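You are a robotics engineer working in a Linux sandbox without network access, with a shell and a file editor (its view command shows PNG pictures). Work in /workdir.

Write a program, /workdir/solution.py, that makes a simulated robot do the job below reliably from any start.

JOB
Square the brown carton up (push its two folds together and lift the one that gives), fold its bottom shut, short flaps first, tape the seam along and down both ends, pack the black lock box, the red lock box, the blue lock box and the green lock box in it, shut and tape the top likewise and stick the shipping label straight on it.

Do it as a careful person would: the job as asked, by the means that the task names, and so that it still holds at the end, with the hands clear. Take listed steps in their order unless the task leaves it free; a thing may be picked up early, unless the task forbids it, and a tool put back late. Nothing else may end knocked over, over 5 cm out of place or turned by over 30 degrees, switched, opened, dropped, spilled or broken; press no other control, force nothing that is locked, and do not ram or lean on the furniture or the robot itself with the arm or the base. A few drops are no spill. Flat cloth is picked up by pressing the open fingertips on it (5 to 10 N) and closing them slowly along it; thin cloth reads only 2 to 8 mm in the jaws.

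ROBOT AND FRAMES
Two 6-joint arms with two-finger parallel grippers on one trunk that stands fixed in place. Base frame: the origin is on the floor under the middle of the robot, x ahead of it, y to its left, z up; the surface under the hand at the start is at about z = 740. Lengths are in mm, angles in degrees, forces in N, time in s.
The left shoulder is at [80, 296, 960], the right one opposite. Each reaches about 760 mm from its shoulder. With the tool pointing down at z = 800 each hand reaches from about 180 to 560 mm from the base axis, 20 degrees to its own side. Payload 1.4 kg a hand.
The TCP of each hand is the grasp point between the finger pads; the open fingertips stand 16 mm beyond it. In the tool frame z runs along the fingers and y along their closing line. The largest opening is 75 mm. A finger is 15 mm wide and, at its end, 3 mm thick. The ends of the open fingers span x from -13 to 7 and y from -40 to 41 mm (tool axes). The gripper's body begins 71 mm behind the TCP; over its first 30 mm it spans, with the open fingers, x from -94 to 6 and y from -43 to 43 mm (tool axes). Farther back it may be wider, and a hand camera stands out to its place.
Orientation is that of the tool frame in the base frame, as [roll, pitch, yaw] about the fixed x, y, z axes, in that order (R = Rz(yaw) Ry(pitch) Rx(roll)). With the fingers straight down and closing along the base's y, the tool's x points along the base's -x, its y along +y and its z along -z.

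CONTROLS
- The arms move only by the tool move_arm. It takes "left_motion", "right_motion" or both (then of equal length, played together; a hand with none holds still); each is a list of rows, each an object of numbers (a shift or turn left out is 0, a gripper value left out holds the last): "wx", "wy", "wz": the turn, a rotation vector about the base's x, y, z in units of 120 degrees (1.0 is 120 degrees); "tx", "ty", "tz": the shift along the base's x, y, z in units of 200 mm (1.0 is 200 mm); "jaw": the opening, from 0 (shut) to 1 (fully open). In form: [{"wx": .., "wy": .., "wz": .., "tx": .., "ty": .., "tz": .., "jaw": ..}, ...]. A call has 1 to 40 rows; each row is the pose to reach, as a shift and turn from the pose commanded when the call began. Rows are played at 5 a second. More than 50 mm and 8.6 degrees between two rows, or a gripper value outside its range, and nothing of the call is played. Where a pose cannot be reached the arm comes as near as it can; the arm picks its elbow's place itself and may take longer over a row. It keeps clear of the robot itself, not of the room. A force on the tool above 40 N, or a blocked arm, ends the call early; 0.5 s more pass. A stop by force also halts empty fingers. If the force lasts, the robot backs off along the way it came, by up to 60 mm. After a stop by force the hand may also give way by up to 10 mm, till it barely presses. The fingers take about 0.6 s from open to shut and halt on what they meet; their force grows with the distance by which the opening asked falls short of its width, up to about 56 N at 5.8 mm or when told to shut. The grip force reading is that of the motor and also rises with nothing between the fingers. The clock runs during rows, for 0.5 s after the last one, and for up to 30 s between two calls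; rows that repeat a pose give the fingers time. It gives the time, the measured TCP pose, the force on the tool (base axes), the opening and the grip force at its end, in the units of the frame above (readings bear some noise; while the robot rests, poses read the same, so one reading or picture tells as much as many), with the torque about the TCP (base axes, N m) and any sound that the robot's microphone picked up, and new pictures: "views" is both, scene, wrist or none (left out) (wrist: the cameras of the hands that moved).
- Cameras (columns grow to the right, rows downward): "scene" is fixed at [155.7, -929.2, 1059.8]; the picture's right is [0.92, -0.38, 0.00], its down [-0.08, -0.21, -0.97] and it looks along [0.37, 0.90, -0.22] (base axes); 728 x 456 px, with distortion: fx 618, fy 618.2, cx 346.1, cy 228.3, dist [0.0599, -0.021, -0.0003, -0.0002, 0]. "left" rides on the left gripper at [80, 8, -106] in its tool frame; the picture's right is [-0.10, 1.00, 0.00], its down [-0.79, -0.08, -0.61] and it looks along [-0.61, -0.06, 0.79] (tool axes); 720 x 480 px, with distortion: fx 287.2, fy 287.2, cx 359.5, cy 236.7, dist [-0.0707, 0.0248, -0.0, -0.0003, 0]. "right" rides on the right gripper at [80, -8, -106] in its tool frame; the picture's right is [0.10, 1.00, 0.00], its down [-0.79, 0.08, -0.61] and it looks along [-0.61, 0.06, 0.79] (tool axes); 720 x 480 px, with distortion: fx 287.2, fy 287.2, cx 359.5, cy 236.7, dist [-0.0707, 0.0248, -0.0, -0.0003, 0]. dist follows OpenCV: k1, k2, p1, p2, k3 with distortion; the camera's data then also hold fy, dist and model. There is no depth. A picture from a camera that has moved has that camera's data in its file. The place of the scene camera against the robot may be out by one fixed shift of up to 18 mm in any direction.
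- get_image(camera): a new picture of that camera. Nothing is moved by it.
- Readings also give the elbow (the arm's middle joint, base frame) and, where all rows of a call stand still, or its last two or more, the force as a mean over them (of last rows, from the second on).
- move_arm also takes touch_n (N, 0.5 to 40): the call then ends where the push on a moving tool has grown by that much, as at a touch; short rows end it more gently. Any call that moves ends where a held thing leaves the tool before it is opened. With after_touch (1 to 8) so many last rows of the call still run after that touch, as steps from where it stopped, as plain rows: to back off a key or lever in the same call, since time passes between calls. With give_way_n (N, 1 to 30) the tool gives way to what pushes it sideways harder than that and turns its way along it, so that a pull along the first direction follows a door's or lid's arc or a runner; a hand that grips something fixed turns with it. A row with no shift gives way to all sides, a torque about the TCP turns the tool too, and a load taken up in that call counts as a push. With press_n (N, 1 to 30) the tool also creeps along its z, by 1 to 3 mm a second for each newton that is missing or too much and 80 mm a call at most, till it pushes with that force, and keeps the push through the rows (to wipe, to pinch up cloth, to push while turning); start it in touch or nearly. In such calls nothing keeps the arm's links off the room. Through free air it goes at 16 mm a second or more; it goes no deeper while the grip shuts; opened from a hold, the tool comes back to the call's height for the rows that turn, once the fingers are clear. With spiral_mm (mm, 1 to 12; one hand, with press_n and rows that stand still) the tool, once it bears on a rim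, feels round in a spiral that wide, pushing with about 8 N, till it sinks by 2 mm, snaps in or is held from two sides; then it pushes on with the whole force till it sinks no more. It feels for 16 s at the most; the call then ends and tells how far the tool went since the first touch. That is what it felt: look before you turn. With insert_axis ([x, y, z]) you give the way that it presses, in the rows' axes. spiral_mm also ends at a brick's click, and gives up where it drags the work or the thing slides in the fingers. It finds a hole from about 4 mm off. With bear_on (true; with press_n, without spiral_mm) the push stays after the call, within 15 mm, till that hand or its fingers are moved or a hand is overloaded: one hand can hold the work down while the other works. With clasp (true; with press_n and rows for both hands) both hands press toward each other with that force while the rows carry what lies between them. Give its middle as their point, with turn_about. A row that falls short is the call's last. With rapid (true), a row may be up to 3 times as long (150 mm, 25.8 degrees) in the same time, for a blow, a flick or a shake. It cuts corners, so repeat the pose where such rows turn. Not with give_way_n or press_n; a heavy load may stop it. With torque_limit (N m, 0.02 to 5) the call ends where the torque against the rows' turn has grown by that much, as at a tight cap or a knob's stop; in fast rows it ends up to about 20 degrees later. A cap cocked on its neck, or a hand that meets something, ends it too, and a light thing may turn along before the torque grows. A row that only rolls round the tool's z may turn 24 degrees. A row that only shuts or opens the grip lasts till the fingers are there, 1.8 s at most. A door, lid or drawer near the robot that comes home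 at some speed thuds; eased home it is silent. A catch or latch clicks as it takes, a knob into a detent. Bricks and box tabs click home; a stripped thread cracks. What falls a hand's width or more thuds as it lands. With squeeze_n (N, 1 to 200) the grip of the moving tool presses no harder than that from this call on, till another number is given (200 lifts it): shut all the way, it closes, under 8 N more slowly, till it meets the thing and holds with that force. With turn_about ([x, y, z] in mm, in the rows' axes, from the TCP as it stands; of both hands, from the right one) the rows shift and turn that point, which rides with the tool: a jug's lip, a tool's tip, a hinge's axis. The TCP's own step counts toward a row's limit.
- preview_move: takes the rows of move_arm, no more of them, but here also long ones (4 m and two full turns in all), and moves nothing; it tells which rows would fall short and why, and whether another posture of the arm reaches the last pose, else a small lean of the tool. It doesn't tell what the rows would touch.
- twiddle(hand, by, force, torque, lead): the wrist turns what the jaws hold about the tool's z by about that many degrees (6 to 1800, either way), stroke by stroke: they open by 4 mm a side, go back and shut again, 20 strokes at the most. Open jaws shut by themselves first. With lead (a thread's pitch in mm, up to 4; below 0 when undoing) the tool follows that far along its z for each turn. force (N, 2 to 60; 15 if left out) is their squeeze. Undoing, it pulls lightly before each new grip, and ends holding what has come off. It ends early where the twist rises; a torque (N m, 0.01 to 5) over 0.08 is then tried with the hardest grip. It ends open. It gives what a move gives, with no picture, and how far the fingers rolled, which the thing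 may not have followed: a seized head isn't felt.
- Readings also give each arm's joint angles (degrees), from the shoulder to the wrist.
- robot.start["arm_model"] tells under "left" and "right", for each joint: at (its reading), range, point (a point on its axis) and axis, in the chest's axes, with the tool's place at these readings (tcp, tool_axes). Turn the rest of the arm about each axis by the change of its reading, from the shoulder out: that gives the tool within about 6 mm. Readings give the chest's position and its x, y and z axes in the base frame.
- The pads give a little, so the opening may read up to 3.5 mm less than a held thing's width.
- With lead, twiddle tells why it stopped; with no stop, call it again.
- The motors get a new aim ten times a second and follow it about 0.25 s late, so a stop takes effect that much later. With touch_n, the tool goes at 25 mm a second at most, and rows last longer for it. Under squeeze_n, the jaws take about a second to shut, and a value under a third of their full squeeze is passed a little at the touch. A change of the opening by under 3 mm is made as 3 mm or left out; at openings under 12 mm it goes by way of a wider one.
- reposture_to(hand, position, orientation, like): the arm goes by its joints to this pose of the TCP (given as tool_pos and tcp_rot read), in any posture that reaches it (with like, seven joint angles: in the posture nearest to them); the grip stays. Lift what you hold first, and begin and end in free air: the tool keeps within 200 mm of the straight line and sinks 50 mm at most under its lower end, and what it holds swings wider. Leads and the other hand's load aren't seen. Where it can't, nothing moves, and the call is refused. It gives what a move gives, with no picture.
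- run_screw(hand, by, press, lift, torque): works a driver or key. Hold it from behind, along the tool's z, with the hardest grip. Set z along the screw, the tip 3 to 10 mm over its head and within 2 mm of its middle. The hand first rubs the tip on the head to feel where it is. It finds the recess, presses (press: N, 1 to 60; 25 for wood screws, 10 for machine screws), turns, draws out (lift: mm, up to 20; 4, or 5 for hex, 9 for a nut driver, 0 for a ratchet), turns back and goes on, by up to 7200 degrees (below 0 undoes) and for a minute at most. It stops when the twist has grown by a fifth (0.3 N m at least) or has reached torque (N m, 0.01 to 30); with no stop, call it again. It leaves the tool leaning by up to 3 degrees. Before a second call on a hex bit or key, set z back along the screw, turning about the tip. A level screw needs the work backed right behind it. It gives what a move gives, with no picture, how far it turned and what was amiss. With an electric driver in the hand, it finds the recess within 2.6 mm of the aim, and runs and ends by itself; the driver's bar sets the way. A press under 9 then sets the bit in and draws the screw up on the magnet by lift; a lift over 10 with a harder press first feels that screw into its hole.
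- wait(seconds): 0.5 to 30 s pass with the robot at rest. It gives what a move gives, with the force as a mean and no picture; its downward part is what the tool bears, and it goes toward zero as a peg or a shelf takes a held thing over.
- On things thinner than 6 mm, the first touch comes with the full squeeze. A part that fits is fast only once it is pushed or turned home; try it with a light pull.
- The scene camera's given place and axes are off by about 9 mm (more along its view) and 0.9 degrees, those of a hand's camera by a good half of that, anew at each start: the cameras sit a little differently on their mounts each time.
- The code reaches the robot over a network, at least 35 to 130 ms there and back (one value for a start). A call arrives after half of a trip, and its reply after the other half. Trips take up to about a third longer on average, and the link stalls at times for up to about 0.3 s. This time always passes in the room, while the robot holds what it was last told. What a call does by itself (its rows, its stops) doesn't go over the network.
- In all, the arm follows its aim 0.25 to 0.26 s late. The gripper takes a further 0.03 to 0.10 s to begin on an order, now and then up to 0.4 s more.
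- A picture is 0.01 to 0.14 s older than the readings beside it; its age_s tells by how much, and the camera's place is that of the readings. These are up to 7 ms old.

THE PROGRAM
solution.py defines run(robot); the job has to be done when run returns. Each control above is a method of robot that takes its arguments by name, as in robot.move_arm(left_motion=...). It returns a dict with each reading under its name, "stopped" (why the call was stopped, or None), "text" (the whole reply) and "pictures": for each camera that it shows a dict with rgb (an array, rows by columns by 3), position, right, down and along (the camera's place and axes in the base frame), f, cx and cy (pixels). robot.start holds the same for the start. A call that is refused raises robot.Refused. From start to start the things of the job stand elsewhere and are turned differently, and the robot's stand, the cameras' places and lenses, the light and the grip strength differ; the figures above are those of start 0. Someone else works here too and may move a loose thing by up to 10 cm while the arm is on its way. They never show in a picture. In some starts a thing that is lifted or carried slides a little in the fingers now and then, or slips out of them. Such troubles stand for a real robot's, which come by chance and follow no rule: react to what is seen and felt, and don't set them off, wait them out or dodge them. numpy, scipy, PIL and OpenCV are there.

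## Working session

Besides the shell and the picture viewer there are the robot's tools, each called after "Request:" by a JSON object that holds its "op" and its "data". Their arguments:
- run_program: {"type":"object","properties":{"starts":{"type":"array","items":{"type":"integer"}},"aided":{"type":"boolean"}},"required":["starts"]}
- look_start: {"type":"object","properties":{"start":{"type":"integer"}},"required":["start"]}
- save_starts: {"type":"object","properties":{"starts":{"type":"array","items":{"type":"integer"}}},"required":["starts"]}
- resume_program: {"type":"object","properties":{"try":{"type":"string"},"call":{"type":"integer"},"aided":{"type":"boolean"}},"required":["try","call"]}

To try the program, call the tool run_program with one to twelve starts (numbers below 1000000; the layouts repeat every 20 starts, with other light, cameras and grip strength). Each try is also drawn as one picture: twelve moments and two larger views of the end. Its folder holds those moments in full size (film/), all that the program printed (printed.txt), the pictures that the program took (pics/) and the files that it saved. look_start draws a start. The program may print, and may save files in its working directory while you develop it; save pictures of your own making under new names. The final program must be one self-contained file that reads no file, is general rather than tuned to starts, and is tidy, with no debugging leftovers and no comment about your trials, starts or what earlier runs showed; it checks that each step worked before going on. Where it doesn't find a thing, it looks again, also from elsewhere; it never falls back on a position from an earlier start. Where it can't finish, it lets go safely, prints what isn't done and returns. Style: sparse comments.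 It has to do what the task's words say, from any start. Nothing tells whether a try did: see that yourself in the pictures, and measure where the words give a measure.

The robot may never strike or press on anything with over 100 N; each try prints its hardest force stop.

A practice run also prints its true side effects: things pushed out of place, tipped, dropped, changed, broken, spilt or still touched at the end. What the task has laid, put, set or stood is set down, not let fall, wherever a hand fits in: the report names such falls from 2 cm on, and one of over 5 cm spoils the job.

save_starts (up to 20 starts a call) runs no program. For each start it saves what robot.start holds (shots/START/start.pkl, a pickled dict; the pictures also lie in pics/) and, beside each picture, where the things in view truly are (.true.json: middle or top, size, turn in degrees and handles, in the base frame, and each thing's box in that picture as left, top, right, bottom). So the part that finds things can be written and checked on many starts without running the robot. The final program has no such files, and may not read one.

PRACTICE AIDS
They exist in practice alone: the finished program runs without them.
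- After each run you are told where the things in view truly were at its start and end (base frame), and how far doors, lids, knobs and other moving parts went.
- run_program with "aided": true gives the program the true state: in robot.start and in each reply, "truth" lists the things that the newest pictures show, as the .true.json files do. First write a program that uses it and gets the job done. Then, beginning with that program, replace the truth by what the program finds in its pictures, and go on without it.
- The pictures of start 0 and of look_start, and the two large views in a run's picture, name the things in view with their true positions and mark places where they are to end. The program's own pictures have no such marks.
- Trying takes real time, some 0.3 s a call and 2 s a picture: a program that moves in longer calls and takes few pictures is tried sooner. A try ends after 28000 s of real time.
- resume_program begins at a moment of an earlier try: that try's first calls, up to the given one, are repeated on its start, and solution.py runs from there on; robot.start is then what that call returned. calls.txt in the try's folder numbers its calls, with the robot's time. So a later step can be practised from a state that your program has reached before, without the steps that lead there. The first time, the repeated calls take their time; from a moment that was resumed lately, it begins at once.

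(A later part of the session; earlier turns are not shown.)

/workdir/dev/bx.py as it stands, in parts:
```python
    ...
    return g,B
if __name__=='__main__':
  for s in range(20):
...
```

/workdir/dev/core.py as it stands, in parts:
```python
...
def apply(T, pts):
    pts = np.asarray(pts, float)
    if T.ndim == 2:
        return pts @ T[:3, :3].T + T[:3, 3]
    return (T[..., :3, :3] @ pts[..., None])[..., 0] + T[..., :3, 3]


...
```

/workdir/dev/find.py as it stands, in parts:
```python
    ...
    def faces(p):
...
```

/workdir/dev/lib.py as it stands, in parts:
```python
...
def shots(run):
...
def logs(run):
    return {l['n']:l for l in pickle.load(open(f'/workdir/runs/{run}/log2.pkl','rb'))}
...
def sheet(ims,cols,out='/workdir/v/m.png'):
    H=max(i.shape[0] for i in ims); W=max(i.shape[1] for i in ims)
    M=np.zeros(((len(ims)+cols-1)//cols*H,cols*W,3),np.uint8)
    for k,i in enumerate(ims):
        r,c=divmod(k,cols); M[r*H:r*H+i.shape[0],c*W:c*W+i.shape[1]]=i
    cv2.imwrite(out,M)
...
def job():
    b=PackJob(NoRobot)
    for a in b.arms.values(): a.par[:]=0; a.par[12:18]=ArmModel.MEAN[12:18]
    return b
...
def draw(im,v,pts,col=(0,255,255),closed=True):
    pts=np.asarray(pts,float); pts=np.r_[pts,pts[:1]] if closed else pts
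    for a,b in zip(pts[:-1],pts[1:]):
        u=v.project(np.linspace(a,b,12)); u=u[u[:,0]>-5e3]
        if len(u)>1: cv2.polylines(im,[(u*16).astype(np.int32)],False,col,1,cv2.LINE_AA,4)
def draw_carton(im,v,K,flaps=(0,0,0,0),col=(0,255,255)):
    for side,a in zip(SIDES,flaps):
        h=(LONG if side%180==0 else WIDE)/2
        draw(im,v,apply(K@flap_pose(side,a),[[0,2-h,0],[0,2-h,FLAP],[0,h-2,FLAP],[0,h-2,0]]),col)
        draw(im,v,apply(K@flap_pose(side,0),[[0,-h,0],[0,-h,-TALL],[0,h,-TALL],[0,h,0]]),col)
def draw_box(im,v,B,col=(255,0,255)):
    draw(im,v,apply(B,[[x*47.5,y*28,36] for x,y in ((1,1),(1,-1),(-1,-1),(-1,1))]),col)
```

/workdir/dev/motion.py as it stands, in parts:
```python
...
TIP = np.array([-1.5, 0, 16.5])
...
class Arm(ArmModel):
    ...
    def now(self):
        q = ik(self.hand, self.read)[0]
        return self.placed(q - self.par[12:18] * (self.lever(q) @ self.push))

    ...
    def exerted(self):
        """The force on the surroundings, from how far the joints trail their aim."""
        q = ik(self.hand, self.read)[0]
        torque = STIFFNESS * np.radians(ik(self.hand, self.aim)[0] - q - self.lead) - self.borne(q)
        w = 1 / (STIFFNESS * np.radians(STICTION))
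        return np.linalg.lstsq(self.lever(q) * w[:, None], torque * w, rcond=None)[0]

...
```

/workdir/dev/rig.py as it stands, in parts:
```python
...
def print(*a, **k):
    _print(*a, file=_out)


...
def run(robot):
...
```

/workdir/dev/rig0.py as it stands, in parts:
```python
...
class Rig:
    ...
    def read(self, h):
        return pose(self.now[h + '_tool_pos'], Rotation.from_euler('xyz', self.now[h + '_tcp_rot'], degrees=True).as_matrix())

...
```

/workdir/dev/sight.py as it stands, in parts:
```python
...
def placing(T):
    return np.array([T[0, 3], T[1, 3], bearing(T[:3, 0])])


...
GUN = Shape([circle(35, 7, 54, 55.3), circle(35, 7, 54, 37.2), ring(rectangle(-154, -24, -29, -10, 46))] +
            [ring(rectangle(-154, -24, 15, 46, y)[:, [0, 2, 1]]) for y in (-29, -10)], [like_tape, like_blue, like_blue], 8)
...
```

Request:
{"op": "run_program", "data": {"starts": [0,5,16,8,11,19], "aided": true}}

```text
start 0: the program ran to its end; ended at 255 s after 93 calls; force stops 0; side effects: ct carton back bottom is still touched; ct gun is still touched; picture: runs/065_start0/film.png
truly, at the start (base frame, mm): brown carton middle [415.0, -91.0, 742.0], turned -110.0 degrees; black lock box middle [336.0, 121.0, 758.0], turned -149.0 degrees; brown carton inside top [378.0, -78.0, 818.0], turned -110.0 degrees; red lock box middle [314.0, 288.0, 758.0], turned 158.0 degrees; blue lock box middle [522.0, 112.0, 758.0], turned 165.0 degrees; green lock box middle [478.0, 234.0, 758.0], turned -9.0 degrees; shipping label middle [679.0, 115.0, 815.0], turned -83.0 degrees; brown carton front bottom flap middle [336.0, -63.0, 742.0], turned to 0.0 degrees (shut 90.0, open 0.0); brown carton left bottom flap middle [352.0, -31.0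, 748.0], turned to 0.0 degrees (shut 90.0, open 0.0); brown carton back bottom flap middle [286.0, -204.0, 751.0], turned to 0.0 degrees (shut 90.0, open 0.0); brown carton left wall middle [427.0, -58.0, 748.0], turned to 2.0 degrees (shut 90.0, open 0.0); brown carton back wall middle [365.0, -232.0, 751.0], turned to 178.0 degrees (shut 90.0, open 0.0); brown carton right bottom flap middle [278.0, -239.0, 744.0], turned to -0.0 degrees (shut 90.0, open 0.0); brown carton right wall middle [353.0, -266.0, 744.0], turned to 2.0 degrees (shut 90.0, open 0.0); brown carton left top flap middle [502.0, -85.0, 748.0], turned to 0.0 degrees (shut 90.0, open 0.0); brown carton front top flap middle [494.0, -120.0, 742.0], turned to 0.0 degrees (shut 90.0, open 0.0)
truly, at the end (base frame, mm): brown carton middle [402.0, -149.0, 861.0], turned -34.0 degrees; black lock box middle [336.0, 121.0, 758.0], turned -149.0 degrees; red lock box middle [314.0, 288.0, 758.0], turned 158.0 degrees; shipping label middle [679.0, 115.0, 815.0], turned -83.0 degrees; brown carton left bottom flap middle [386.0, -46.0, 903.0], turned to 90.0 degrees (shut 90.0, open 0.0); brown carton back bottom flap middle [472.0, -56.0, 907.0], turned to 90.3 degrees (shut 90.0, open 0.0); blue tape gun middle [455.0, -437.0, 801.0], turned 59.0 degrees; brown carton left wall middle [356.0, -23.0, 861.0], turned to 87.9 degrees (shut 90.0, open 0.0); brown carton front bottom flap middle [404.0, -146.0, 945.0], turned to 4.5 degrees (shut 90.0, open 0.0); brown carton back wall middle [493.0, -25.0, 861.0], turned to 92.1 degrees (shut 90.0, open 0.0); brown carton right bottom flap middle [509.0, -127.0, 903.0], turned to 90.0 degrees (shut 90.0, open 0.0); brown carton left top flap middle [355.0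, -24.0, 781.0], turned to -0.0 degrees (shut 90.0, open 0.0); brown carton back top flap middle [491.0, -28.0, 778.0], turned to 5.5 degrees (shut 90.0, open 0.0); brown carton right wall middle [540.0, -150.0, 861.0], turned to 87.9 degrees (shut 90.0, open 0.0); brown carton front top flap middle [402.0, -149.0, 778.0], turned to -0.0 degrees (shut 90.0, open 0.0); brown carton right top flap middle [540.0, -150.0, 781.0], turned to -0.0 degrees (shut 90.0, open 0.0)
truly, parts that move: brown carton front bottom flap turns from 90 (shut) to 0 (open) degrees: 0 at the start, -4.3 to 17.3 on the way, 4.5 at the end; brown carton left bottom flap turns from 90 (shut) to 0 (open) degrees: 0 at the start, 0 to 118.6 on the way, 90 at the end; brown carton back bottom flap turns from 90 (shut) to 0 (open) degrees: 0 at the start, -13.4 to 90.3 on the way, 90.3 at the end; brown carton left wall turns from 90 (shut) to 0 (open) degrees: 2 at the start, 2 to 89.5 on the way, 87.9 at the end; brown carton back wall turns from 90 (shut) to 0 (open) degrees: 178 at the start, 46.1 to 178 on the way, 92.1 at the end; brown carton right bottom flap turns from 90 (shut) to 0 (open) degrees: -0 at the start, -0 to 123.2 on the way, 90 at the end; brown carton right wall turns from 90 (shut) to 0 (open) degrees: 2 at the start, 2 to 133.9 on the way, 87.9 at the end; brown carton left top flap turns from 90 (shut) to 0 (open) degrees: 0 at the start, 0 to 0 on the way, -0 at the end

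start 5: the program ran to its end; ended at 223 s after 74 calls; force stops 0; side effects: ct carton is still touched; picture: runs/065_start5/film.png
truly, at the start (base frame, mm): brown carton middle [379.0, -85.0, 742.0], turned -77.0 degrees; black lock box middle [487.0, 115.0, 758.0], turned 34.0 degrees; brown carton inside top [341.0, -94.0, 818.0], turned -77.0 degrees; red lock box middle [404.0, 296.0, 758.0], turned -128.0 degrees; blue lock box middle [698.0, 78.0, 758.0], turned -35.0 degrees; green lock box middle [550.0, 336.0, 758.0], turned -113.0 degrees; shipping label middle [682.0, 259.0, 815.0], turned -101.0 degrees; brown carton left bottom flap middle [294.0, -69.0, 748.0], turned to 0.0 degrees (shut 90.0, open 0.0); brown carton front bottom flap middle [297.0, -104.0, 742.0], turned to 0.0 degrees (shut 90.0, open 0.0); brown carton left wall middle [371.0, -51.0, 748.0], turned to 2.0 degrees (shut 90.0, open 0.0); brown carton left top flap middle [449.0, -33.0, 748.0], turned to 0.0 degrees (shut 90.0, open 0.0); brown carton front top flap middle [461.0, -67.0, 742.0], turned to 0.0 degrees (shut 90.0, open 0.0); brown carton back bottom flap middle [331.0, -250.0, 751.0], turned to 0.0 degrees (shut 90.0, open 0.0); brown carton back wall middle [412.0, -231.0, 751.0], turned to 178.0 degrees (shut 90.0, open 0.0); brown carton right bottom flap middle [342.0, -283.0, 744.0], turned to -0.0 degrees (shut 90.0, open 0.0); brown carton right wall middle [420.0, -266.0, 744.0], turned to 2.0 degrees (shut 90.0, open 0.0)
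truly, at the end (base frame, mm): brown carton middle [178.0, -14.0, 819.0], turned -90.0 degrees; black lock box middle [486.0, 126.0, 758.0], turned 26.0 degrees; brown carton inside top [232.0, -14.0, 886.0], turned -90.0 degrees; red lock box middle [404.0, 296.0, 758.0], turned -128.0 degrees; blue lock box middle [698.0, 78.0, 758.0], turned -35.0 degrees; green lock box middle [550.0, 336.0, 758.0], turned -113.0 degrees; shipping label middle [682.0, 259.0, 815.0], turned -101.0 degrees; brown carton back bottom flap middle [259.0, -113.0, 946.0], turned to -12.2 degrees (shut 90.0, open 0.0); brown carton right bottom flap middle [198.0, -174.0, 915.0], turned to 1.0 degrees (shut 90.0, open 0.0); brown carton back wall middle [285.0, -113.0, 867.0], turned to 131.0 degrees (shut 90.0, open 0.0); brown carton right wall middle [231.0, -175.0, 842.0], turned to 49.0 degrees (shut 90.0, open 0.0); brown carton left bottom flap middle [200.0, 47.0, 916.0], turned to 1.2 degrees (shut 90.0, open 0.0); brown carton back top flap middle [319.0, -113.0, 790.0], turned to 0.6 degrees (shut 90.0, open 0.0); brown carton right top flap middle [263.0, -175.0, 769.0], turned to 0.0 degrees (shut 90.0, open 0.0); brown carton left wall middle [233.0, 48.0, 843.0], turned to 49.0 degrees (shut 90.0, open 0.0); brown carton front bottom flap middle [144.0, -14.0, 895.0], turned to -1.1 degrees (shut 90.0, open 0.0)
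truly, parts that move: brown carton left bottom flap turns from 90 (shut) to 0 (open) degrees: 0 at the start, 0 to 10.6 on the way, 1.2 at the end; brown carton front bottom flap turns from 90 (shut) to 0 (open) degrees: 0 at the start, -6.4 to 0.3 on the way, -1.1 at the end; brown carton left wall turns from 90 (shut) to 0 (open) degrees: 2 at the start, 2 to 90.7 on the way, 49 at the end; brown carton left top flap turns from 90 (shut) to 0 (open) degrees: 0 at the start, 0 to 0 on the way, 0 at the end; brown carton front top flap turns from 90 (shut) to 0 (open) degrees: 0 at the start, 0 to 1.2 on the way, 1.2 at the end; brown carton back bottom flap turns from 90 (shut) to 0 (open) degrees: 0 at the start, -27.5 to 0 on the way, -12.2 at the end; brown carton back wall turns from 90 (shut) to 0 (open) degrees: 178 at the start, 45 to 178 on the way, 131 at the end; brown carton right bottom flap turns from 90 (shut) to 0 (open) degrees: -0 at the start, -0 to 9.2 on the way, 1 at the end

start 16: the program ran to its end; ended at 126 s after 31 calls; force stops 0; side effects: none; picture: runs/065_start16/film.png
truly, at the start (base frame, mm): brown carton middle [283.0, -119.0, 742.0], turned -82.0 degrees; black lock box middle [450.0, 105.0, 758.0], turned -17.0 degrees; brown carton inside top [244.0, -125.0, 818.0], turned -82.0 degrees; red lock box middle [338.0, 258.0, 758.0], turned 2.0 degrees; blue lock box middle [576.0, -11.0, 758.0], turned -156.0 degrees; green lock box middle [289.0, 87.0, 758.0], turned -9.0 degrees; shipping label middle [461.0, 264.0, 815.0], turned -117.0 degrees; brown carton left top flap middle [358.0, -74.0, 748.0], turned to 0.0 degrees (shut 90.0, open 0.0); brown carton left wall middle [279.0, -85.0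, 748.0], turned to 2.0 degrees (shut 90.0, open 0.0); brown carton front top flap middle [366.0, -108.0, 742.0], turned to 0.0 degrees (shut 90.0, open 0.0); label feeder middle [484.0, 253.0, 777.0], turned -117.0 degrees; brown carton left bottom flap middle [199.0, -95.0, 748.0], turned to 0.0 degrees (shut 90.0, open 0.0); brown carton front bottom flap middle [200.0, -131.0, 742.0], turned to 0.0 degrees (shut 90.0, open 0.0); brown carton back top flap middle [386.0, -257.0, 751.0], turned to 0.0 degrees (shut 90.0, open 0.0); brown carton back wall middle [303.0, -268.0, 751.0], turned to 178.0 degrees (shut 90.0, open 0.0); brown carton right top flap middle [387.0, -292.0, 744.0], turned to -0.0 degrees (shut 90.0, open 0.0)
truly, at the end (base frame, mm): black lock box middle [450.0, 105.0, 758.0], turned -17.0 degrees; brown carton inside top [244.0, -125.0, 818.0], turned -82.0 degrees; red lock box middle [338.0, 258.0, 758.0], turned 2.0 degrees; blue lock box middle [576.0, -11.0, 758.0], turned -156.0 degrees; green lock box middle [289.0, 87.0, 758.0], turned -9.0 degrees; shipping label middle [461.0, 264.0, 815.0], turned -117.0 degrees; brown carton left top flap middle [358.0, -74.0, 748.0], turned to 0.0 degrees (shut 90.0, open 0.0); brown carton front top flap middle [366.0, -108.0, 742.0], turned to 0.0 degrees (shut 90.0, open 0.0); carton leaflet middle [765.0, -150.0, 873.0], turned -88.0 degrees; label feeder middle [484.0, 253.0, 777.0], turned -117.0 degrees; brown carton back top flap middle [386.0, -257.0, 751.0], turned to 0.0 degrees (shut 90.0, open 0.0); brown carton left wall middle [279.0, -85.0, 748.0], turned to 2.0 degrees (shut 90.0, open 0.0); brown carton right top flap middle [387.0, -292.0, 744.0], turned to -0.0 degrees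 (shut 90.0, open 0.0); brown carton back wall middle [303.0, -268.0, 751.0], turned to 178.0 degrees (shut 90.0, open 0.0); brown carton right wall middle [308.0, -303.0, 744.0], turned to 2.0 degrees (shut 90.0, open 0.0); brown carton left bottom flap middle [199.0, -95.0, 748.0], turned to 0.0 degrees (shut 90.0, open 0.0)
truly, parts that move: brown carton left top flap turns from 90 (shut) to 0 (open) degrees: 0 at the start, 0 to 0 on the way, 0 at the end; brown carton left wall turns from 90 (shut) to 0 (open) degrees: 2 at the start, 2 to 2 on the way, 2 at the end; brown carton front top flap turns from 90 (shut) to 0 (open) degrees: 0 at the start, 0 to 0 on the way, 0 at the end; brown carton left bottom flap turns from 90 (shut) to 0 (open) degrees: 0 at the start, 0 to 0 on the way, 0 at the end; brown carton front bottom flap turns from 90 (shut) to 0 (open) degrees: 0 at the start, 0 to 0 on the way, 0 at the end; brown carton back top flap turns from 90 (shut) to 0 (open) degrees: 0 at the start, 0 to 0 on the way, 0 at the end; brown carton back wall turns from 90 (shut) to 0 (open) degrees: 178 at the start, 178 to 178 on the way, 178 at the end; brown carton right top flap turns from 90 (shut) to 0 (open) degrees: -0 at the start, -0 to -0 on the way, -0 at the end

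start 8: the program ran to its end; ended at 296 s after 110 calls; force stops 0; side effects: ct carton back bottom is still touched; ct gun is still touched; picture: runs/065_start8/film.png
truly, at the start (base frame, mm): brown carton middle [354.0, -147.0, 742.0], turned -62.0 degrees; black lock box middle [311.0, 46.0, 758.0], turned -171.0 degrees; brown carton inside top [319.0, -166.0, 818.0], turned -62.0 degrees; red lock box middle [310.0, 198.0, 758.0], turned 73.0 degrees; blue lock box middle [492.0, 44.0, 758.0], turned -3.0 degrees; green lock box middle [535.0, 201.0, 758.0], turned 133.0 degrees; shipping label middle [624.0, 54.0, 815.0], turned -89.0 degrees; brown carton left wall middle [337.0, -116.0, 748.0], turned to 2.0 degrees (shut 90.0, open 0.0); brown carton left bottom flap middle [267.0, -154.0, 748.0], turned to 0.0 degrees (shut 90.0, open 0.0); brown carton left top flap middle [407.0, -78.0, 748.0], turned to 0.0 degrees (shut 90.0, open 0.0); brown carton front bottom flap middle [280.0, -187.0, 742.0], turned to 0.0 degrees (shut 90.0, open 0.0); brown carton front top flap middle [428.0, -107.0, 742.0], turned to 0.0 degrees (shut 90.0, open 0.0); brown carton back wall middle [425.0, -279.0, 751.0], turned to 178.0 degrees (shut 90.0, open 0.0); brown carton back bottom flap middle [351.0, -319.0, 751.0], turned to 0.0 degrees (shut 90.0, open 0.0); brown carton back top flap middle [499.0, -239.0, 751.0], turned to 0.0 degrees (shut 90.0, open 0.0); brown carton right wall middle [442.0, -310.0, 744.0], turned to 2.0 degrees (shut 90.0, open 0.0)
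truly, at the end (base frame, mm): brown carton middle [420.0, -162.0, 861.0], turned -28.0 degrees; black lock box middle [379.0, 55.0, 758.0], turned -172.0 degrees; red lock box middle [310.0, 198.0, 758.0], turned 73.0 degrees; blue lock box middle [407.0, 168.0, 758.0], turned -100.0 degrees; brown carton left bottom flap middle [392.0, -60.0, 903.0], turned to 90.0 degrees (shut 90.0, open 0.0); brown carton back bottom flap middle [477.0, -61.0, 907.0], turned to 90.3 degrees (shut 90.0, open 0.0); blue tape gun middle [442.0, -542.0, 800.0], turned 49.0 degrees; brown carton left wall middle [359.0, -41.0, 861.0], turned to 89.2 degrees (shut 90.0, open 0.0); brown carton front bottom flap middle [423.0, -157.0, 945.0], turned to 7.5 degrees (shut 90.0, open 0.0); brown carton back wall middle [495.0, -27.0, 861.0], turned to 90.8 degrees (shut 90.0, open 0.0); brown carton left top flap middle [359.0, -41.0, 782.0], turned to 0.0 degrees (shut 90.0, open 0.0); brown carton front top flap middle [420.0, -162.0, 778.0], turned to -0.6 degrees (shut 90.0, open 0.0); brown carton right wall middle [556.0, -147.0, 861.0], turned to 89.2 degrees (shut 90.0, open 0.0); brown carton right top flap middle [556.0, -148.0, 782.0], turned to -0.0 degrees (shut 90.0, open 0.0); label feeder middle [650.0, 55.0, 777.0], turned -89.0 degrees; carton leaflet middle [759.0, -339.0, 873.0], turned -87.0 degrees
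truly, parts that move: brown carton left wall turns from 90 (shut) to 0 (open) degrees: 2 at the start, 2 to 89.6 on the way, 89.2 at the end; brown carton left bottom flap turns from 90 (shut) to 0 (open) degrees: 0 at the start, 0 to 121.6 on the way, 90 at the end; brown carton left top flap turns from 90 (shut) to 0 (open) degrees: 0 at the start, 0 to 0 on the way, 0 at the end; brown carton front bottom flap turns from 90 (shut) to 0 (open) degrees: 0 at the start, -2 to 20.9 on the way, 7.5 at the end; brown carton front top flap turns from 90 (shut) to 0 (open) degrees: 0 at the start, -2 to 1.9 on the way, -0.6 at the end; brown carton back wall turns from 90 (shut) to 0 (open) degrees: 178 at the start, 45.8 to 178 on the way, 90.8 at the end; brown carton back bottom flap turns from 90 (shut) to 0 (open) degrees: 0 at the start, -15.3 to 90.3 on the way, 90.3 at the end; brown carton back top flap turns from 90 (shut) to 0 (open) degrees: 0 at the start, 0 to 1.8 on the way, 0.8 at the end

start 11: the program ran to its end; ended at 103 s after 23 calls; force stops 0; side effects: none; picture: runs/065_start11/film.png
truly, at the start (base frame, mm): brown carton middle [377.0, -212.0, 742.0], turned -144.0 degrees; black lock box middle [431.0, 20.0, 758.0], turned 5.0 degrees; brown carton inside top [354.0, -181.0, 818.0], turned -144.0 degrees; red lock box middle [532.0, 108.0, 758.0], turned -102.0 degrees; blue lock box middle [521.0, -86.0, 758.0], turned -52.0 degrees; green lock box middle [702.0, 43.0, 758.0], turned 33.0 degrees; shipping label middle [709.0, -85.0, 815.0], turned -144.0 degrees; brown carton left bottom flap middle [358.0, -127.0, 748.0], turned to 0.0 degrees (shut 90.0, open 0.0); brown carton front bottom flap middle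 [327.0, -145.0, 742.0], turned to 0.0 degrees (shut 90.0, open 0.0); brown carton left wall middle [405.0, -192.0, 748.0], turned to 2.0 degrees (shut 90.0, open 0.0); brown carton back bottom flap middle [207.0, -234.0, 751.0], turned to 0.0 degrees (shut 90.0, open 0.0); brown carton back wall middle [256.0, -301.0, 751.0], turned to 178.0 degrees (shut 90.0, open 0.0); brown carton left top flap middle [453.0, -256.0, 748.0], turned to 0.0 degrees (shut 90.0, open 0.0); brown carton front top flap middle [427.0, -280.0, 742.0], turned to 0.0 degrees (shut 90.0, open 0.0); brown carton back top flap middle [306.0, -369.0, 751.0], turned to 0.0 degrees (shut 90.0, open 0.0); carton leaflet middle [544.0, -434.0, 873.0], turned -153.0 degrees
truly, at the end (base frame, mm): brown carton middle [377.0, -212.0, 742.0], turned -144.0 degrees; black lock box middle [431.0, 20.0, 758.0], turned 5.0 degrees; brown carton inside top [354.0, -181.0, 818.0], turned -144.0 degrees; red lock box middle [532.0, 108.0, 758.0], turned -102.0 degrees; blue lock box middle [521.0, -86.0, 758.0], turned -52.0 degrees; green lock box middle [702.0, 43.0, 758.0], turned 33.0 degrees; shipping label middle [709.0, -85.0, 815.0], turned -144.0 degrees; blue tape gun middle [119.0, -537.0, 769.0], turned -17.0 degrees; brown carton left bottom flap middle [358.0, -127.0, 748.0], turned to 0.0 degrees (shut 90.0, open 0.0); brown carton right top flap middle [275.0, -386.0, 744.0], turned to -0.0 degrees (shut 90.0, open 0.0); brown carton back top flap middle [306.0, -369.0, 751.0], turned to 0.0 degrees (shut 90.0, open 0.0); brown carton front bottom flap middle [327.0, -145.0, 742.0], turned to 0.0 degrees (shut 90.0, open 0.0); brown carton left wall middle [405.0, -192.0, 748.0], turned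 to 2.0 degrees (shut 90.0, open 0.0); brown carton back wall middle [256.0, -301.0, 751.0], turned to 178.0 degrees (shut 90.0, open 0.0); label feeder middle [724.0, -106.0, 777.0], turned -144.0 degrees; brown carton right bottom flap middle [181.0, -257.0, 744.0], turned to -0.0 degrees (shut 90.0, open 0.0)
truly, parts that move: brown carton left bottom flap turns from 90 (shut) to 0 (open) degrees: 0 at the start, 0 to 0 on the way, 0 at the end; brown carton front bottom flap turns from 90 (shut) to 0 (open) degrees: 0 at the start, 0 to 0 on the way, 0 at the end; brown carton left wall turns from 90 (shut) to 0 (open) degrees: 2 at the start, 2 to 2 on the way, 2 at the end; brown carton back bottom flap turns from 90 (shut) to 0 (open) degrees: 0 at the start, 0 to 0 on the way, 0 at the end; brown carton back wall turns from 90 (shut) to 0 (open) degrees: 178 at the start, 178 to 178 on the way, 178 at the end; brown carton left top flap turns from 90 (shut) to 0 (open) degrees: 0 at the start, 0 to 0 on the way, 0 at the end; brown carton front top flap turns from 90 (shut) to 0 (open) degrees: 0 at the start, 0 to 0 on the way, 0 at the end; brown carton back top flap turns from 90 (shut) to 0 (open) degrees: 0 at the start, 0 to 0 on the way, 0 at the end

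start 19: the program ran to its end; ended at 104 s after 23 calls; force stops 0; side effects: none; picture: runs/065_start19/film.png
truly, at the start (base frame, mm): brown carton middle [327.0, -166.0, 742.0], turned -119.0 degrees; black lock box middle [467.0, -10.0, 758.0], turned -30.0 degrees; brown carton inside top [292.0, -146.0, 818.0], turned -119.0 degrees; red lock box middle [578.0, 158.0, 758.0], turned -157.0 degrees; blue lock box middle [649.0, 34.0, 758.0], turned -91.0 degrees; green lock box middle [581.0, -233.0, 758.0], turned 19.0 degrees; shipping label middle [676.0, -105.0, 815.0], turned -145.0 degrees; brown carton left wall middle [344.0, -135.0, 748.0], turned to 2.0 degrees (shut 90.0, open 0.0); brown carton back wall middle [254.0, -297.0, 751.0], turned to 178.0 degrees (shut 90.0, open 0.0); brown carton front top flap middle [400.0, -207.0, 742.0], turned to 0.0 degrees (shut 90.0, open 0.0); brown carton left top flap middle [414.0, -174.0, 748.0], turned to 0.0 degrees (shut 90.0, open 0.0); brown carton back top flap middle [327.0, -337.0, 751.0], turned to 0.0 degrees (shut 90.0, open 0.0); brown carton front bottom flap middle [254.0, -125.0, 742.0], turned to 0.0 degrees (shut 90.0, open 0.0); brown carton left bottom flap middle [274.0, -96.0, 748.0], turned to 0.0 degrees (shut 90.0, open 0.0); brown carton back bottom flap middle [181.0, -256.0, 751.0], turned to 0.0 degrees (shut 90.0, open 0.0); carton leaflet middle [537.0, -563.0, 873.0], turned -145.0 degrees
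truly, at the end (base frame, mm): brown carton middle [327.0, -166.0, 742.0], turned -119.0 degrees; black lock box middle [467.0, -10.0, 758.0], turned -30.0 degrees; brown carton inside top [292.0, -146.0, 818.0], turned -119.0 degrees; red lock box middle [578.0, 158.0, 758.0], turned -157.0 degrees; blue lock box middle [649.0, 34.0, 758.0], turned -91.0 degrees; green lock box middle [581.0, -233.0, 758.0], turned 19.0 degrees; shipping label middle [676.0, -105.0, 815.0], turned -145.0 degrees; blue tape gun middle [116.0, -532.0, 769.0], turned -34.0 degrees; brown carton left wall middle [344.0, -135.0, 748.0], turned to 2.0 degrees (shut 90.0, open 0.0); brown carton left bottom flap middle [274.0, -96.0, 748.0], turned to 0.0 degrees (shut 90.0, open 0.0); brown carton left top flap middle [414.0, -174.0, 748.0], turned to 0.0 degrees (shut 90.0, open 0.0); brown carton right top flap middle [307.0, -366.0, 744.0], turned to -0.0 degrees (shut 90.0, open 0.0); label feeder middle [691.0, -126.0, 777.0], turned -145.0 degrees; brown carton back top flap middle [327.0, -337.0, 751.0], turned to 0.0 degrees (shut 90.0, open 0.0); brown carton back wall middle [254.0, -297.0, 751.0], turned to 178.0 degrees (shut 90.0, open 0.0); brown carton front bottom flap middle [254.0, -125.0, 742.0], turned to 0.0 degrees (shut 90.0, open 0.0)
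truly, parts that move: brown carton left wall turns from 90 (shut) to 0 (open) degrees: 2 at the start, 2 to 2 on the way, 2 at the end; brown carton back wall turns from 90 (shut) to 0 (open) degrees: 178 at the start, 178 to 178 on the way, 178 at the end; brown carton front top flap turns from 90 (shut) to 0 (open) degrees: 0 at the start, 0 to 0 on the way, 0 at the end; brown carton left top flap turns from 90 (shut) to 0 (open) degrees: 0 at the start, 0 to 0 on the way, 0 at the end; brown carton back top flap turns from 90 (shut) to 0 (open) degrees: 0 at the start, 0 to 0 on the way, 0 at the end; brown carton front bottom flap turns from 90 (shut) to 0 (open) degrees: 0 at the start, 0 to 0 on the way, 0 at the end; brown carton left bottom flap turns from 90 (shut) to 0 (open) degrees: 0 at the start, 0 to 0 on the way, 0 at the end; brown carton back bottom flap turns from 90 (shut) to 0 (open) degrees: 0 at the start, 0 to 0 on the way, 0 at the end
```

```bash
cd /workdir; cat > dev/s.sh <<'E'
#!/bin/bash
# s.sh run starts...: compact logs
cd /workdir; r=$1; shift
for s in "$@"; do echo "== $s"; sed -E 's/^(#[0-9]+) t=.* (heard: .*|stopped: .{0,70}).*$/\1 \2/; s/bb=90 fb=90 lb=90 rb=90//; s/([0-9]\.[0-9][0-9])[0-9]{3,}/\1/g; s/\. / /g; s/\.\]/]/g; s/ +/ /g; s/\[ /[/g; s/ \]/]/g; s/ lock box//; s/brown carton/flat/; s/blue tape gun/gun/' runs/${r}_start$s/out.txt | grep -v "^resumed" | grep -E "${G:-.}" | cut -c1-${W:-170} | tail -n ${T:-200}; tail -n 3 runs/${r}_start$s/printed.txt | cut -c1-200; done
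E
chmod +x dev/s.sh; dev/s.sh 065 0 16 11 19; dev/s.sh 065 5 | head -34
```

```text
== 0
gauge 0.83 [2.2 0.2] left over 2.30
wall [898 490 -179.2] CPU 32.93
work [425 -135 39] 100.0 54.91
square [418.8 -92.2 -18.4] [(15.575, 33)] [(15.0, 136)] 49.825
 found 17 flat [421.4 -93.2 -18.3] [(0.96, 1109)] err [2.1 -1.8 0.9] 
 K [404.7 -133.9 807.2] yaw -21.9 z [-0.93, 0.38, -0.01] rw=57
 K [437 -46.7 792.9] yaw -20.0 z [-0.93, 0.35, 0.04] rw=132
walls [422.4 -101.9 -20.1 -7.3 -5.9 1.7 -13.2 -4.2] 0.86 1347.22 82.8
 K [437.9 -44.8 790.2] yaw -19.9 z [-0.93, 0.35, 0.05] rw=134
walls [426.3 -94.3 -19.9 -1.2 -6.3 0.9 -14.2 -2.6] 0.82 1339.38 89.5
 found 30 carton [423.6 -92.4 818.2] -18.9 shear 0.6 [-1 -2 0 0] [(0.86, 2587)] err [-0.3 0.3 -0.4 1.1]
 K [419.5 -92.4 818.6] yaw -20.8 z [-0.94, 0.35, -0.0] rw=89
stand left (3.8, 0, -45, 90, -20)
 swept {'feeder': 116, 'black': 31, 'blue': 76, 'green': 182, 'red': 190, 'gun roll': 85, 'gun hand': 153, 'gun head': 175}
 found 32 carton [423.1 -92.4 818.2] -19.4 shear -2.4 [-1 -5 -0 -4] [(0.94, 1207)] err [-0.7 0.3 -0.3 0.5]
 K [419.5 -92.3 818.6] yaw -20.7 z [-0.94, 0.35, -0.0] rw=89
 3.0 K [419.8 -129.6 861.1] yaw 37.0 rw=87
 found 40 carton [425.5 -130.6 860.5] 39.0 shear -3.6 [-1 -2 -2 -2] [(0.88, 2856)] err [1.5 -0.8 -0.6 1.2]
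 K [419.2 -129.4 861.1] yaw 37.0 rw=87
move gun [460 -440 60] -50 0 0 30.0
 found 41 gun [469.2 -415.6 14.2] [(0.78, 448), (0.78, 448), (0.13, 90), (0.27, 163), (0.34, 185)] err [0.2 1.1 -0.6] 
 gun 44 21.8 ('err', array([0.3, -0.2, 19.1]), 0.0, 2) F [0.2 -0 0.4]
 gun 45 21.8 ('err', array([-4.1, 1.2, 20.2]), 0.2, 0) F [0.5 0.3 -0.9]
 found 49 gun [458.6 -436 59.3] [(0.75, 524), (0.75, 524), (0.1, 56), (0.12, 90), (0.41, 268)] err [-4.8 4.8 -0.5] 
27.90 {'left': 90, 'right': 270} 0 [40 -15 150 0] [10 30 300 0.5]
 found 50 carton [412 -129 860.5] 39.5 shear -3.2 [-5 16 5 1] [(0.63, 1300), (0.73, 1427), (0.55, 1509), (0.45, 1307), (0.28, 640)] err [-12.4 0.8 -0.7 1.5]
 K [419.5 -129.5 861.2] yaw 37.2 rw=87
36.18 {'left': 90, 'right': 270} 0 [30 0 180 0] [10 30 300 0.5]
 found 51 carton [421.8 -131.8 860.5] 38.5 shear 1.0 [-5 1 1 5] [(0.78, 1986)] err [-2.5 -2 -0.7 0.5]
 K [419.5 -129.5 861.2] yaw 37.2 rw=87
 54 20 [2.5 -3.2 -1.2] [-2.8 3.4 -1.2] K [414.6 -124 861.2] yaw 36.8 lb=29 rb=14 rw=85
 55 35 [2.4 -3 -2.4] [-3.1 3.8 -2] K [415.5 -123.5 861.2] yaw 36.6 lb=40 rb=22 rw=85
 56 50 [2.2 -2.6 -3.2] [-2.9 3.5 -4.1] K [415.8 -122.5 861.2] yaw 36.4 fb=-3 lb=54 rb=37 rw=85
 57 70 [2.5 -3.4 -6.3] [-2.2 3.1 -5.9] K [415.8 -122.3 861.2] yaw 36.5 bb=-3 fb=-4 lb=63 rb=55 rw=85
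 58 90 [1.5 -2.4 -5.5] [-1.2 2.1 -4.6] K [417 -123 861.2] yaw 36.8 lb=86 rb=86 rw=87
 59 105 [0.1 -0.4 -3.3] [-0.8 1.2 -4.7] K [417 -123 861.2] yaw 36.8 lb=107 rb=108 rw=87
 60 118 [-0.7 0.7 -2.6] [-0.3 0.1 -4.6] K [417 -123 861.2] yaw 36.8 lb=119 rb=123 rw=87
 62 free K [416.7 -123 861.2] yaw 36.6 lb=67 rb=70 rw=88
 found 63 carton [422.8 -125.1 860.5] 38.3 shear -3.0 [-2 66 -3 73] [(0.92, 2856)] err [1.6 -1.8 -0.6 1]
 K [416.4 -122.9 861.1] yaw 36.5 lb=67 rb=70 rw=88
40.47 0 [1 80 80 90] [-20 -90 0 -10]
 found 64 carton [422.1 -122.5 860.5] 37.6 shear -2.7 [-3 65 -6 72] [(0.8, 1465)] err [0.9 0.8 -0.6 0.3]
 K [416.4 -122.9 861.1] yaw 36.5 lb=67 rb=70 rw=88
 66 foot [-0 -0.5 -3.4] K [417.2 -123.8 861.3] yaw 35.6 lb=101 rb=99
 69 turned K [417.7 -123.7 861.2] yaw 36.0 bb=51 lb=85 rb=89 rw=87
39.33 [50 -90 40] [30 0 240 0] 2
 73 15 [-2.5 -5.2 -2.8] [4.4 4.3 -2.5] K [423.5 -121.5 861.7] yaw 39.2 bb=51 fb=12 lb=86 rb=89 rw=88
 74 30 [-1.6 -6.1 -2.9] [4 4.3 -3.7] K [429 -116.7 861.2] yaw 41.0 bb=52 fb=17 lb=86 rb=88 rw=88
 75 44 [-4.7 -3.7 -3] [3.8 3.8 -2.8] K [436.7 -111.2 861.1] yaw 42.2 bb=46 fb=13 lb=85 rb=88 rw=88
 76 58 [-5.3 -2.8 -2.7] [3.7 4.2 -4.2] K [443.4 -107.2 861.2] yaw 43.6 bb=39 fb=8 lb=84 rb=88 rw=88
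 77 74 [-3.1 -3.7 -3.1] [2.2 3.3 -3.5] K [448.5 -102.9 862.1] yaw 44.6 bb=29 fb=8 lb=82 rb=87 rw=88
 78 90 [-3.6 -2.1 -2.1] [2.7 3.8 -10] K [452.5 -98.1 861.2] yaw 44.4 bb=29 fb=8 ft=-6 lb=82 rb=87 rw=88
 81 let go K [447.9 -88.1 861.2] yaw 52.3 bb=27 fb=4 lb=81 rb=87 rw=88
 found 81 carton [452.4 -88 860.5] 53.8 shear -0.4 [26 80 83 90] [(0.48, 716), (0.93, 986), (0.7, 619), (0.56, 553), (0.68, 608)] err [0.2 0.1 -0.7 0.6]
 K [447.9 -88.1 861.2] yaw 52.3 bb=27 fb=4 lb=81 rb=87 rw=88
 84 [-0.2 -4.2 -4.6] K [443.7 -92.1 861.2] yaw 54.8 bb=29 fb=5 lb=81 rb=87 rw=88
 85 [-1.5 -3.6 -6.5] K [443.2 -93 861.1] yaw 55.1 bb=50 fb=5 lb=85 rb=88 rw=88
 86 [-0.3 -2.8 -8.1] K [443.2 -93 861.1] yaw 55.1 bb=68 fb=5 lb=88 rb=89 rw=88
 88 held [0.7 -2 -17.4] K [447.8 -86.9 861.2] yaw 54.8 bb=90 bt=6 fb=5 lb=90 rb=90 rw=88
 found 89 carton [448.2 -86.4 860.5] 56.7 shear -2.9 [89 90 90 90] [(0.79, 1153)] err [-3.8 0.4 -0.7 1]
 K [447.8 -86.9 861.2] yaw 54.8 bb=90 bt=6 fb=4 lb=90 rb=90 rw=88
 found 90 gun [462.5 -440.9 59.9] [(0.88, 765)] err [-0.9 -0.1 0.1] 
 gun 93 21.8 ('err', array([-2.5, -2.7, -0.5]), -0.1, 1) F [-0.4 -0.2 0.2]
CPU 54.68
== 16
gauge -0.41 [0.1 0.9] left over 3.37
wall [898 430 179.5] CPU 32.31
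work [425 -135 39] 100.0 108.05
move blue right 26.0 0 [610 165 60]
 found 19 blue [575.9 -12.5 23] [(1.0, 517)] err [-0 -1.2 -0.6] 
move blue right 26.0 0 [610 165 60]
 found 22 blue [575.8 -12.5 23] [(0.99, 517)] err [-0.1 -1.2 -0.6] 
move blue right 26.0 0 [610 165 60]
 found 25 blue [576 -12.5 23] [(0.99, 515)] err [0.1 -1.2 -0.6] 
move blue right 26.0 0 [610 165 60]
 found 28 blue [576.1 -12.6 23] [(1.0, 518)] err [0.2 -1.3 -0.6] 
move blue right 26.0 0 [610 165 60]
 found 31 blue [575.9 -12.6 23] [(1.0, 520)] err [-0 -1.2 -0.6] 
FAILED the blue box cannot be taken
== 11
FAILED not found: tape gun
== 19
FAILED not found: tape gun
== 5
gauge 0.51 [1.5 -0.5] left over 4.79
wall [898 490 -178.6] CPU 30.13
work [440 -135 39] 100.0 7.45
square [382 -87 13.8] [] [(15.0, 136)] -999
square [455 -85 3.8] [(15.575, 33)] [(15.0, 136)] 49.99
clear []
 found 17 flat [380.5 -88 13.8] [(0.98, 1740)] err None 
slide [455 -85 3.8] right 8.66 20 90 0 -110
 [11 5 -29.9] K [399.3 -162.5 744.9] yaw 14.8 z [-0.97, -0.2, -0.12]
 found 25 flat [443.3 -75.2 11.9] [(0.97, 1956)] err [0.5 0.2 0.4] 
square [443.3 -75.2 11.9] [(15.575, 33)] [(15.0, 136)] 50.575
 found 26 flat [444.2 -74.6 11.9] [(0.94, 1161)] err [1.4 0.7 0.4] 
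 K [451.2 -118 805.5] yaw 9.4 z [-0.99, -0.16, -0.01] rw=54
 K [433.1 -25.9 795.3] yaw 11.5 z [-0.98, -0.19, 0.04] rw=129
walls [445.6 -85.1 11.7 -9.8 0.1 -1.7 -6.4 -2.7] 0.93 1402.49 79.4
 K [432.3 -20.9 789.1] yaw 11.7 z [-0.98, -0.19, 0.05] rw=135
walls [443.2 -70.3 11.7 1.1 -0.5 -1.3 -7 -2.4] 0.91 1647.80 90.7
 found 39 carton [443 -71.4 818.2] 10.9 shear 0.1 [1 2 -7 -2] [(0.97, 2399)] err [0 -0.7 -0.5 -0]
 K [440.2 -69.3 818.8] yaw 10.4 z [-0.98, -0.18, -0.0] rw=90
stand left (3.6, 0, -45, 90, -20)
 swept {'feeder': 182, 'green': 229, 'black': 22, 'blue': 116, 'red': 207, 'gun roll': 160, 'gun hand': 228, 'gun head': 255}
 found 41 carton [446.4 -81.8 818.2] 10.9 shear -0.6 [-1 -7 -5 3] [(0.95, 1290)] err [3.4 -11.2 -0.5 0.1]
 K [440.2 -69.3 818.8] yaw 10.4 z [-0.98, -0.18, -0.0] rw=90
 3.0 K [427.6 -117.2 861.6] yaw 36.5 rw=85
 found 49 carton [431.2 -119.1 860.5] 39.5 shear -6.2 [-2 -3 -2 -2] [(0.88, 2858)] err [1.6 -0.8 -0.6 2.4]
 K [426.4 -116.8 861.1] yaw 36.6 rw=85
move gun [540 -420 50] -66 15 0 28.2
 found 50 gun [577.8 -454.8 32] [(0.78, 587), (0.78, 653), (0.41, 325), (0.23, 263), (0.39, 273)] err [3.6 8.4 0.5] 
move gun [560 -440 50] -50 30 0 27.0
 found 51 gun [578.8 -456.3 31.4] [(0.76, 626), (0.76, 626), (0.75, 621), (0.28, 260), (0.42, 297)] err [4.5 7 -0.1] 
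 gun 54 21.9 ('err', array([2.1, 8.4, 2.6]), -1.0, 1) F [0.1 -0.2 0.3]
 gun 55 21.9 ('err', array([-4.2, 11.3, 5.7]), -0.2, 1) F [1.2 0 -0.7]
 found 59 gun [574.4 -423.6 50] [(0.68, 584), (0.67, 579), (0.67, 578), (0.27, 263), (0.3, 293)] err [9.3 26.7 -0.6] 
```

```bash
cd /workdir; dev/s.sh 065 5 | tail -n +35; G="found|box|hand|slide|walls|move|gun|FAIL|^ [0-9]+ [0-9]+ \[|\[.*\] K" dev/s.sh 065 8 | head -50; cat > /tmp/t1.py <<'E'
exec(open('/workdir/dev/lib.py').read())
L=logs('065_start16'); b=job()
for n in (17,18,19):
    r=L[n]['reply']; b.right.__dict__.update(L[n]['arms']['right']); print(n,r['right_gripper_width'],r['right_finger_force'],b.right.tip,apply(b.right.goal,TIP),b.right.exerted(), b.right.now[:3,2])
E
python3 /tmp/t1.py
```

```text
24.55 {'left': 90, 'right': 270} 0 [30 15 180 0] [0 30 300 0.5]
 found 60 carton [429.4 -120.7 860.5] 38.6 shear -0.8 [-4 2 -1 6] [(0.85, 1961)] err [-0.8 -2.3 -0.7 1.2]
 K [427 -117 861.2] yaw 36.9 rw=85
 63 20 [1.9 -3.7 -1.4] [-1.3 2.4 -0.2] K [393.2 -121.5 861.2] yaw 43.1 bb=-5 fb=-5 lb=11 rb=7 rw=50
 64 35 [1.6 -3.4 -3.1] [-0.8 2.5 -2.4] K [403 -117.5 860.8] yaw 37.2 z [-0.03, 0.02, 1.0] bb=-8 fb=-3 lb=6 rb=6 rw=34
 65 50 [1.5 -3.6 -6] [-0.7 2.1 -2.3] K [417.4 -119.1 860.8] yaw 36.8 z [-0.02, 0.03, 1.0] bb=-8 fb=-4 lb=5 rb=6 rw=26
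 66 70 [1.7 -4.4 -8.3] [-0.7 1.6 -3.2] K [422.6 -118 860.8] yaw 37.7 z [-0.02, 0.04, 1.0] bb=-12 fb=-4 lb=5 rb=7 rw=20
 67 90 [1.9 -4.8 -9.7] [-0.2 1.1 -3.5] K [427.2 -125.1 863] yaw 42.1 z [0.02, 0.13, 0.99] bb=-16 fb=-4 lb=5 rb=6 rw=16
 68 105 [1.7 -4.4 -9.9] [0.4 0.4 -6.7] K [429.2 -119.5 862.2] yaw 41.5 z [0.02, 0.13, 0.99] bb=-23 fb=-5 lb=6 rb=5 rw=11
 69 118 [1.2 -3.6 -9.9] [0 0.3 -2.4] K [429.8 -116.9 862.3] yaw 41.8 z [0.04, 0.16, 0.99] bb=-28 bt=-3 fb=-6 lb=7 rb=9 rw=8
 71 free K [422.6 -121.1 935.4] yaw 43.0 z [0.02, 0.12, 0.99] bb=-27 fb=-6 lb=7 rb=3 rw=19
FAILED the carton cannot be found
== 8
move blue left 29.33 0 [410 165 80]
 found 18 blue [493 45.1 176.7] [(1.0, 260)] err [0.2 0.2 -0.1] 
 in hand blue [-2.1 0.3 -1.6] [-0.2 0.7 -0.1] 1.0 170
 box 21 blue 55.0 ('err', array([0.8, -1.9, -0.6]), -0.1, 2) F [-0.1 -0.2 3.4]
 in hand blue [-3.3 0 -0.3] [-0.5 1.8 0.2] 0.94 150
 box 22 blue 55.0 ('err', array([0.8, -2.9, -1]), 0.3, 1) F [-0.1 -0.1 2.3]
 found 25 blue [408.8 169.5 80] [(1.0, 260)] err [0.7 0.4 0.1] 
 found 26 flat [352.9 -145.5 28.6] [(0.98, 1895)] err [-1.3 0.2 0.7] 
slide [458 -96.8 8.4] right 12.66 0 90 0 -110
 [2.3 1.7 -10.2] K [463.7 -182.6 759.4] yaw 15.2 z [-0.97, -0.26, -0.0]
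 found 34 flat [442.4 -105.9 15.3] [(0.98, 1877)] err None 
 found 35 flat [445.3 -107.6 15] [(0.91, 1127)] err [2 -2.6 0.2] 
walls [450.2 -115.8 14.8 -10.6 0 -0.9 -7.3 -5.5] 0.94 1268.10 80.0
walls [450.6 -103.1 15.4 -1.4 -2.7 -0.7 -13.3 -0.8] 0.86 1479.27 89.6
 found 48 carton [444.1 -102.8 818.2] 15.0 shear -0.3 [-2 -0 -0 -1] [(0.96, 2949)] err [-1.6 -0.6 -0.5 0]
 swept {'feeder': 55, 'green': 118, 'red': 153, 'black': 34, 'gun roll': 226, 'gun hand': 294, 'gun head': 312, 'blue': 90}
 found 50 carton [444.2 -104.5 818.2] 15.5 shear -3.1 [-1 -6 -1 -4] [(0.97, 1293)] err [-1.6 -2.6 -0.4 0.5]
 found 58 carton [407.9 -119.4 860.5] 39.7 shear -5.8 [-1 -2 -1 -2] [(0.87, 2789)] err [1.1 0 -0.6 1.9]
move gun [440 -540 50] -50 0 0 30.0
 found 59 gun [439.3 -549.9 3.6] [(0.83, 472)] err [1.4 1 -0.3] 
 gun 62 21.8 ('err', array([-0.2, 0.2, 14.2]), -0.2, 1) F [-0.6 0.1 1.2]
 gun 63 21.8 ('err', array([0.4, 1.5, 13.5]), -0.1, 0) F [0.9 0.5 -0.7]
 found 67 gun [440.6 -538 48.9] [(0.79, 547), (0.8, 547), (0.36, 218), (0.11, 75), (0.43, 259)] err [0.6 3.9 0.1] 
 found 68 carton [407.7 -125.7 860.5] 39.3 shear -1.9 [-6 -2 3 -2] [(0.91, 2889)] err [0.4 -6.1 -0.7 1.1]
 71 20 [3.3 -3.6 -1.4] [-2.6 3.7 -1.8] K [409.5 -124.2 861.2] yaw 38.7 lb=20 rb=20 rw=85
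 72 35 [3.7 -3.4 -3.4] [-2.7 3.4 -2.6] K [409.5 -124.2 861.2] yaw 38.7 lb=35 rb=34 rw=85
 73 50 [3.5 -3 -4.2] [-2.4 3 -3.4] K [409.5 -124.2 861.2] yaw 38.7 lb=51 rb=48 rw=85
 74 70 [2.7 -2.1 -4.3] [-1.2 2.4 -4.4] K [410.8 -125 861.2] yaw 38.9 lb=72 rb=65 rw=87
 75 90 [0.5 -0.2 -3.2] [-0.4 1.6 -4.5] K [412 -125 861.2] yaw 38.9 lb=91 rb=86 rw=87
 76 105 [0.2 0.3 -3.2] [0.1 1 -4.7] K [412 -125 861.2] yaw 38.9 lb=107 rb=104 rw=87
 77 118 [0.2 0.5 -3] [0 0.4 -3.6] K [412 -124.5 861.2] yaw 38.9 lb=122 rb=121 rw=87
 found 80 carton [413.5 -124.8 860.5] 39.2 shear -2.7 [-4 67 -3 71] [(0.9, 3148)] err [1.7 -1.5 -0.6 0.7]
 found 81 carton [414.5 -123.5 860.5] 39.2 shear -2.8 [-2 67 -5 70] [(0.87, 1838)] err [2.5 0.1 -0.7 0.8]
 83 foot [-0 0 -3.8] K [412.2 -124.7 861.3] yaw 38.3 lb=99 rb=97
 90 15 [-1.1 -6.3 -3.4] [3.3 4 -0.9] K [419 -123.2 861.2] yaw 43.0 bb=51 fb=12 lb=86 rb=88 rw=88
 91 30 [0.7 -7.6 -4] [4.1 5.2 -5] K [423.1 -119.1 861.2] yaw 44.5 bb=51 fb=16 lb=86 rb=88 rw=88
 92 44 [-0.7 -6.6 -3.7] [3.6 4.7 -3.6] K [429.8 -113.6 861.2] yaw 46.1 bb=45 fb=15 lb=85 rb=88 rw=88
 93 58 [0.5 -7.1 -4.3] [3 4.5 -4] K [435.7 -108.8 861.5] yaw 47.4 bb=39 fb=12 lb=84 rb=88 rw=88
 94 74 [0.6 -6.3 -4.4] [2.6 4.6 -7.1] K [441 -106 862.3] yaw 47.5 bb=29 fb=17 lb=84 rb=86 rw=89
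 95 90 [-2.1 -2.7 -2.6] [1.8 4.4 -10.8] K [443.5 -103.7 862.1] yaw 47.3 bb=29 fb=21 lb=83 rb=85 rw=89
 found 98 carton [457.3 -95.3 860.5] 60.8 shear 0.5 [25 81 85 90] [(0.72, 829), (0.78, 766), (0.96, 1053), (0.33, 560), (0.67, 832)] err [-0.7 -2.5 -0.7 -0.2]
 101 [-0.6 -4.4 -4] K [455.9 -97 861.2] yaw 61.4 bb=29 fb=14 lb=83 rb=85 rw=89
 102 [-0.9 -4.3 -6.8] K [455.6 -97.4 861.2] yaw 61.5 bb=55 fb=14 lb=87 rb=88 rw=89
 103 [-1.3 -2.3 -6.8] K [455.6 -97.4 861.2] yaw 61.5 bb=75 fb=14 lb=89 rb=89 rw=89
 105 held [1.4 -1.8 -17.6] K [457.3 -94.5 861.3] yaw 61.2 bb=90 fb=8 lb=90 rb=90
 found 106 carton [455.2 -93.7 860.5] 63.3 shear -1.7 [90 90 90 90] [(0.76, 1100), (0.68, 991), (0.48, 700), (0.42, 648), (0.47, 823)] err [-2.5 -0.2 -0.8 2.2]
 found 107 gun [439.6 -540.3 49.3] [(0.88, 572)] err [-0.3 1.7 0.5] 
 gun 110 21.8 ('err', array([-0.5, 0.6, 0.4]), 0.4, 1) F [-0.2 -0.1 0.1]
17 0.0 41.9 [ 194.2 -514.4 1005.5] [ 193.7 -514.7 1005. ] [-0.1 -0.2 -0.7] [-0.  0. -1.]
18 75.0 0.1 [546.2 -23.3 798.7] [547.6 -24.  798.5] [ 1.3  0.5 -1. ] [ 0.8  0.3 -0.5]
19 75.0 0.1 [518.4 -69.2 951.9] [517.8 -68.4 952.3] [-0.2  0.   0.2] [ 0.2  0.3 -0.9]
```

```bash
cd /workdir; cat > dev/ov.py <<'E'
# ov.py run scale cols n:hand ... : pictures with the estimate (yellow) drawn in
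exec(open('/workdir/dev/lib.py').read())
def overlay(run,n,h,S={},Ls={}):
    if run not in S: S[run]=shots(run); Ls[run]=logs(run)
    v=S[run][n,h]; L=Ls[run]; m=L[min(n+1,max(L))]['memo']; im=v.rgb[...,::-1].copy()
    if m.get('carton') is not None: draw_carton(im,v,m['carton'],list(m['flaps'].values()))
    if m.get('gun') is not None and any(k.startswith('gun') for k in m['blocks']):
        for f in GUN.faces(placing(m['gun'])): draw(im,v,f)
    for c,B in m.get('boxes',{}).items():
        if c in m['blocks']: draw_box(im,v,B)
    cv2.putText(im,f'{run[-7:]} {n}{h}',(5,20),0,.6,(0,0,255),2)
    return im[:400]
if __name__=='__main__':
    sc,cols=float(sys.argv[1]),int(sys.argv[2]); ims=[]
    for a in sys.argv[3:]:
        if '_' in a: run=a
        else: ims.append(cv2.resize(overlay(run,int(a[:-1]),a[-1]),None,fx=sc,fy=sc,interpolation=cv2.INTER_AREA))
    sheet(ims,cols)
E
python3 dev/ov.py 0.75 3 065_start0 50l 50r 41r 065_start5 41l 51r 59r 065_start11 14r 15r 065_start19 15r
```

```text
(no output)
```

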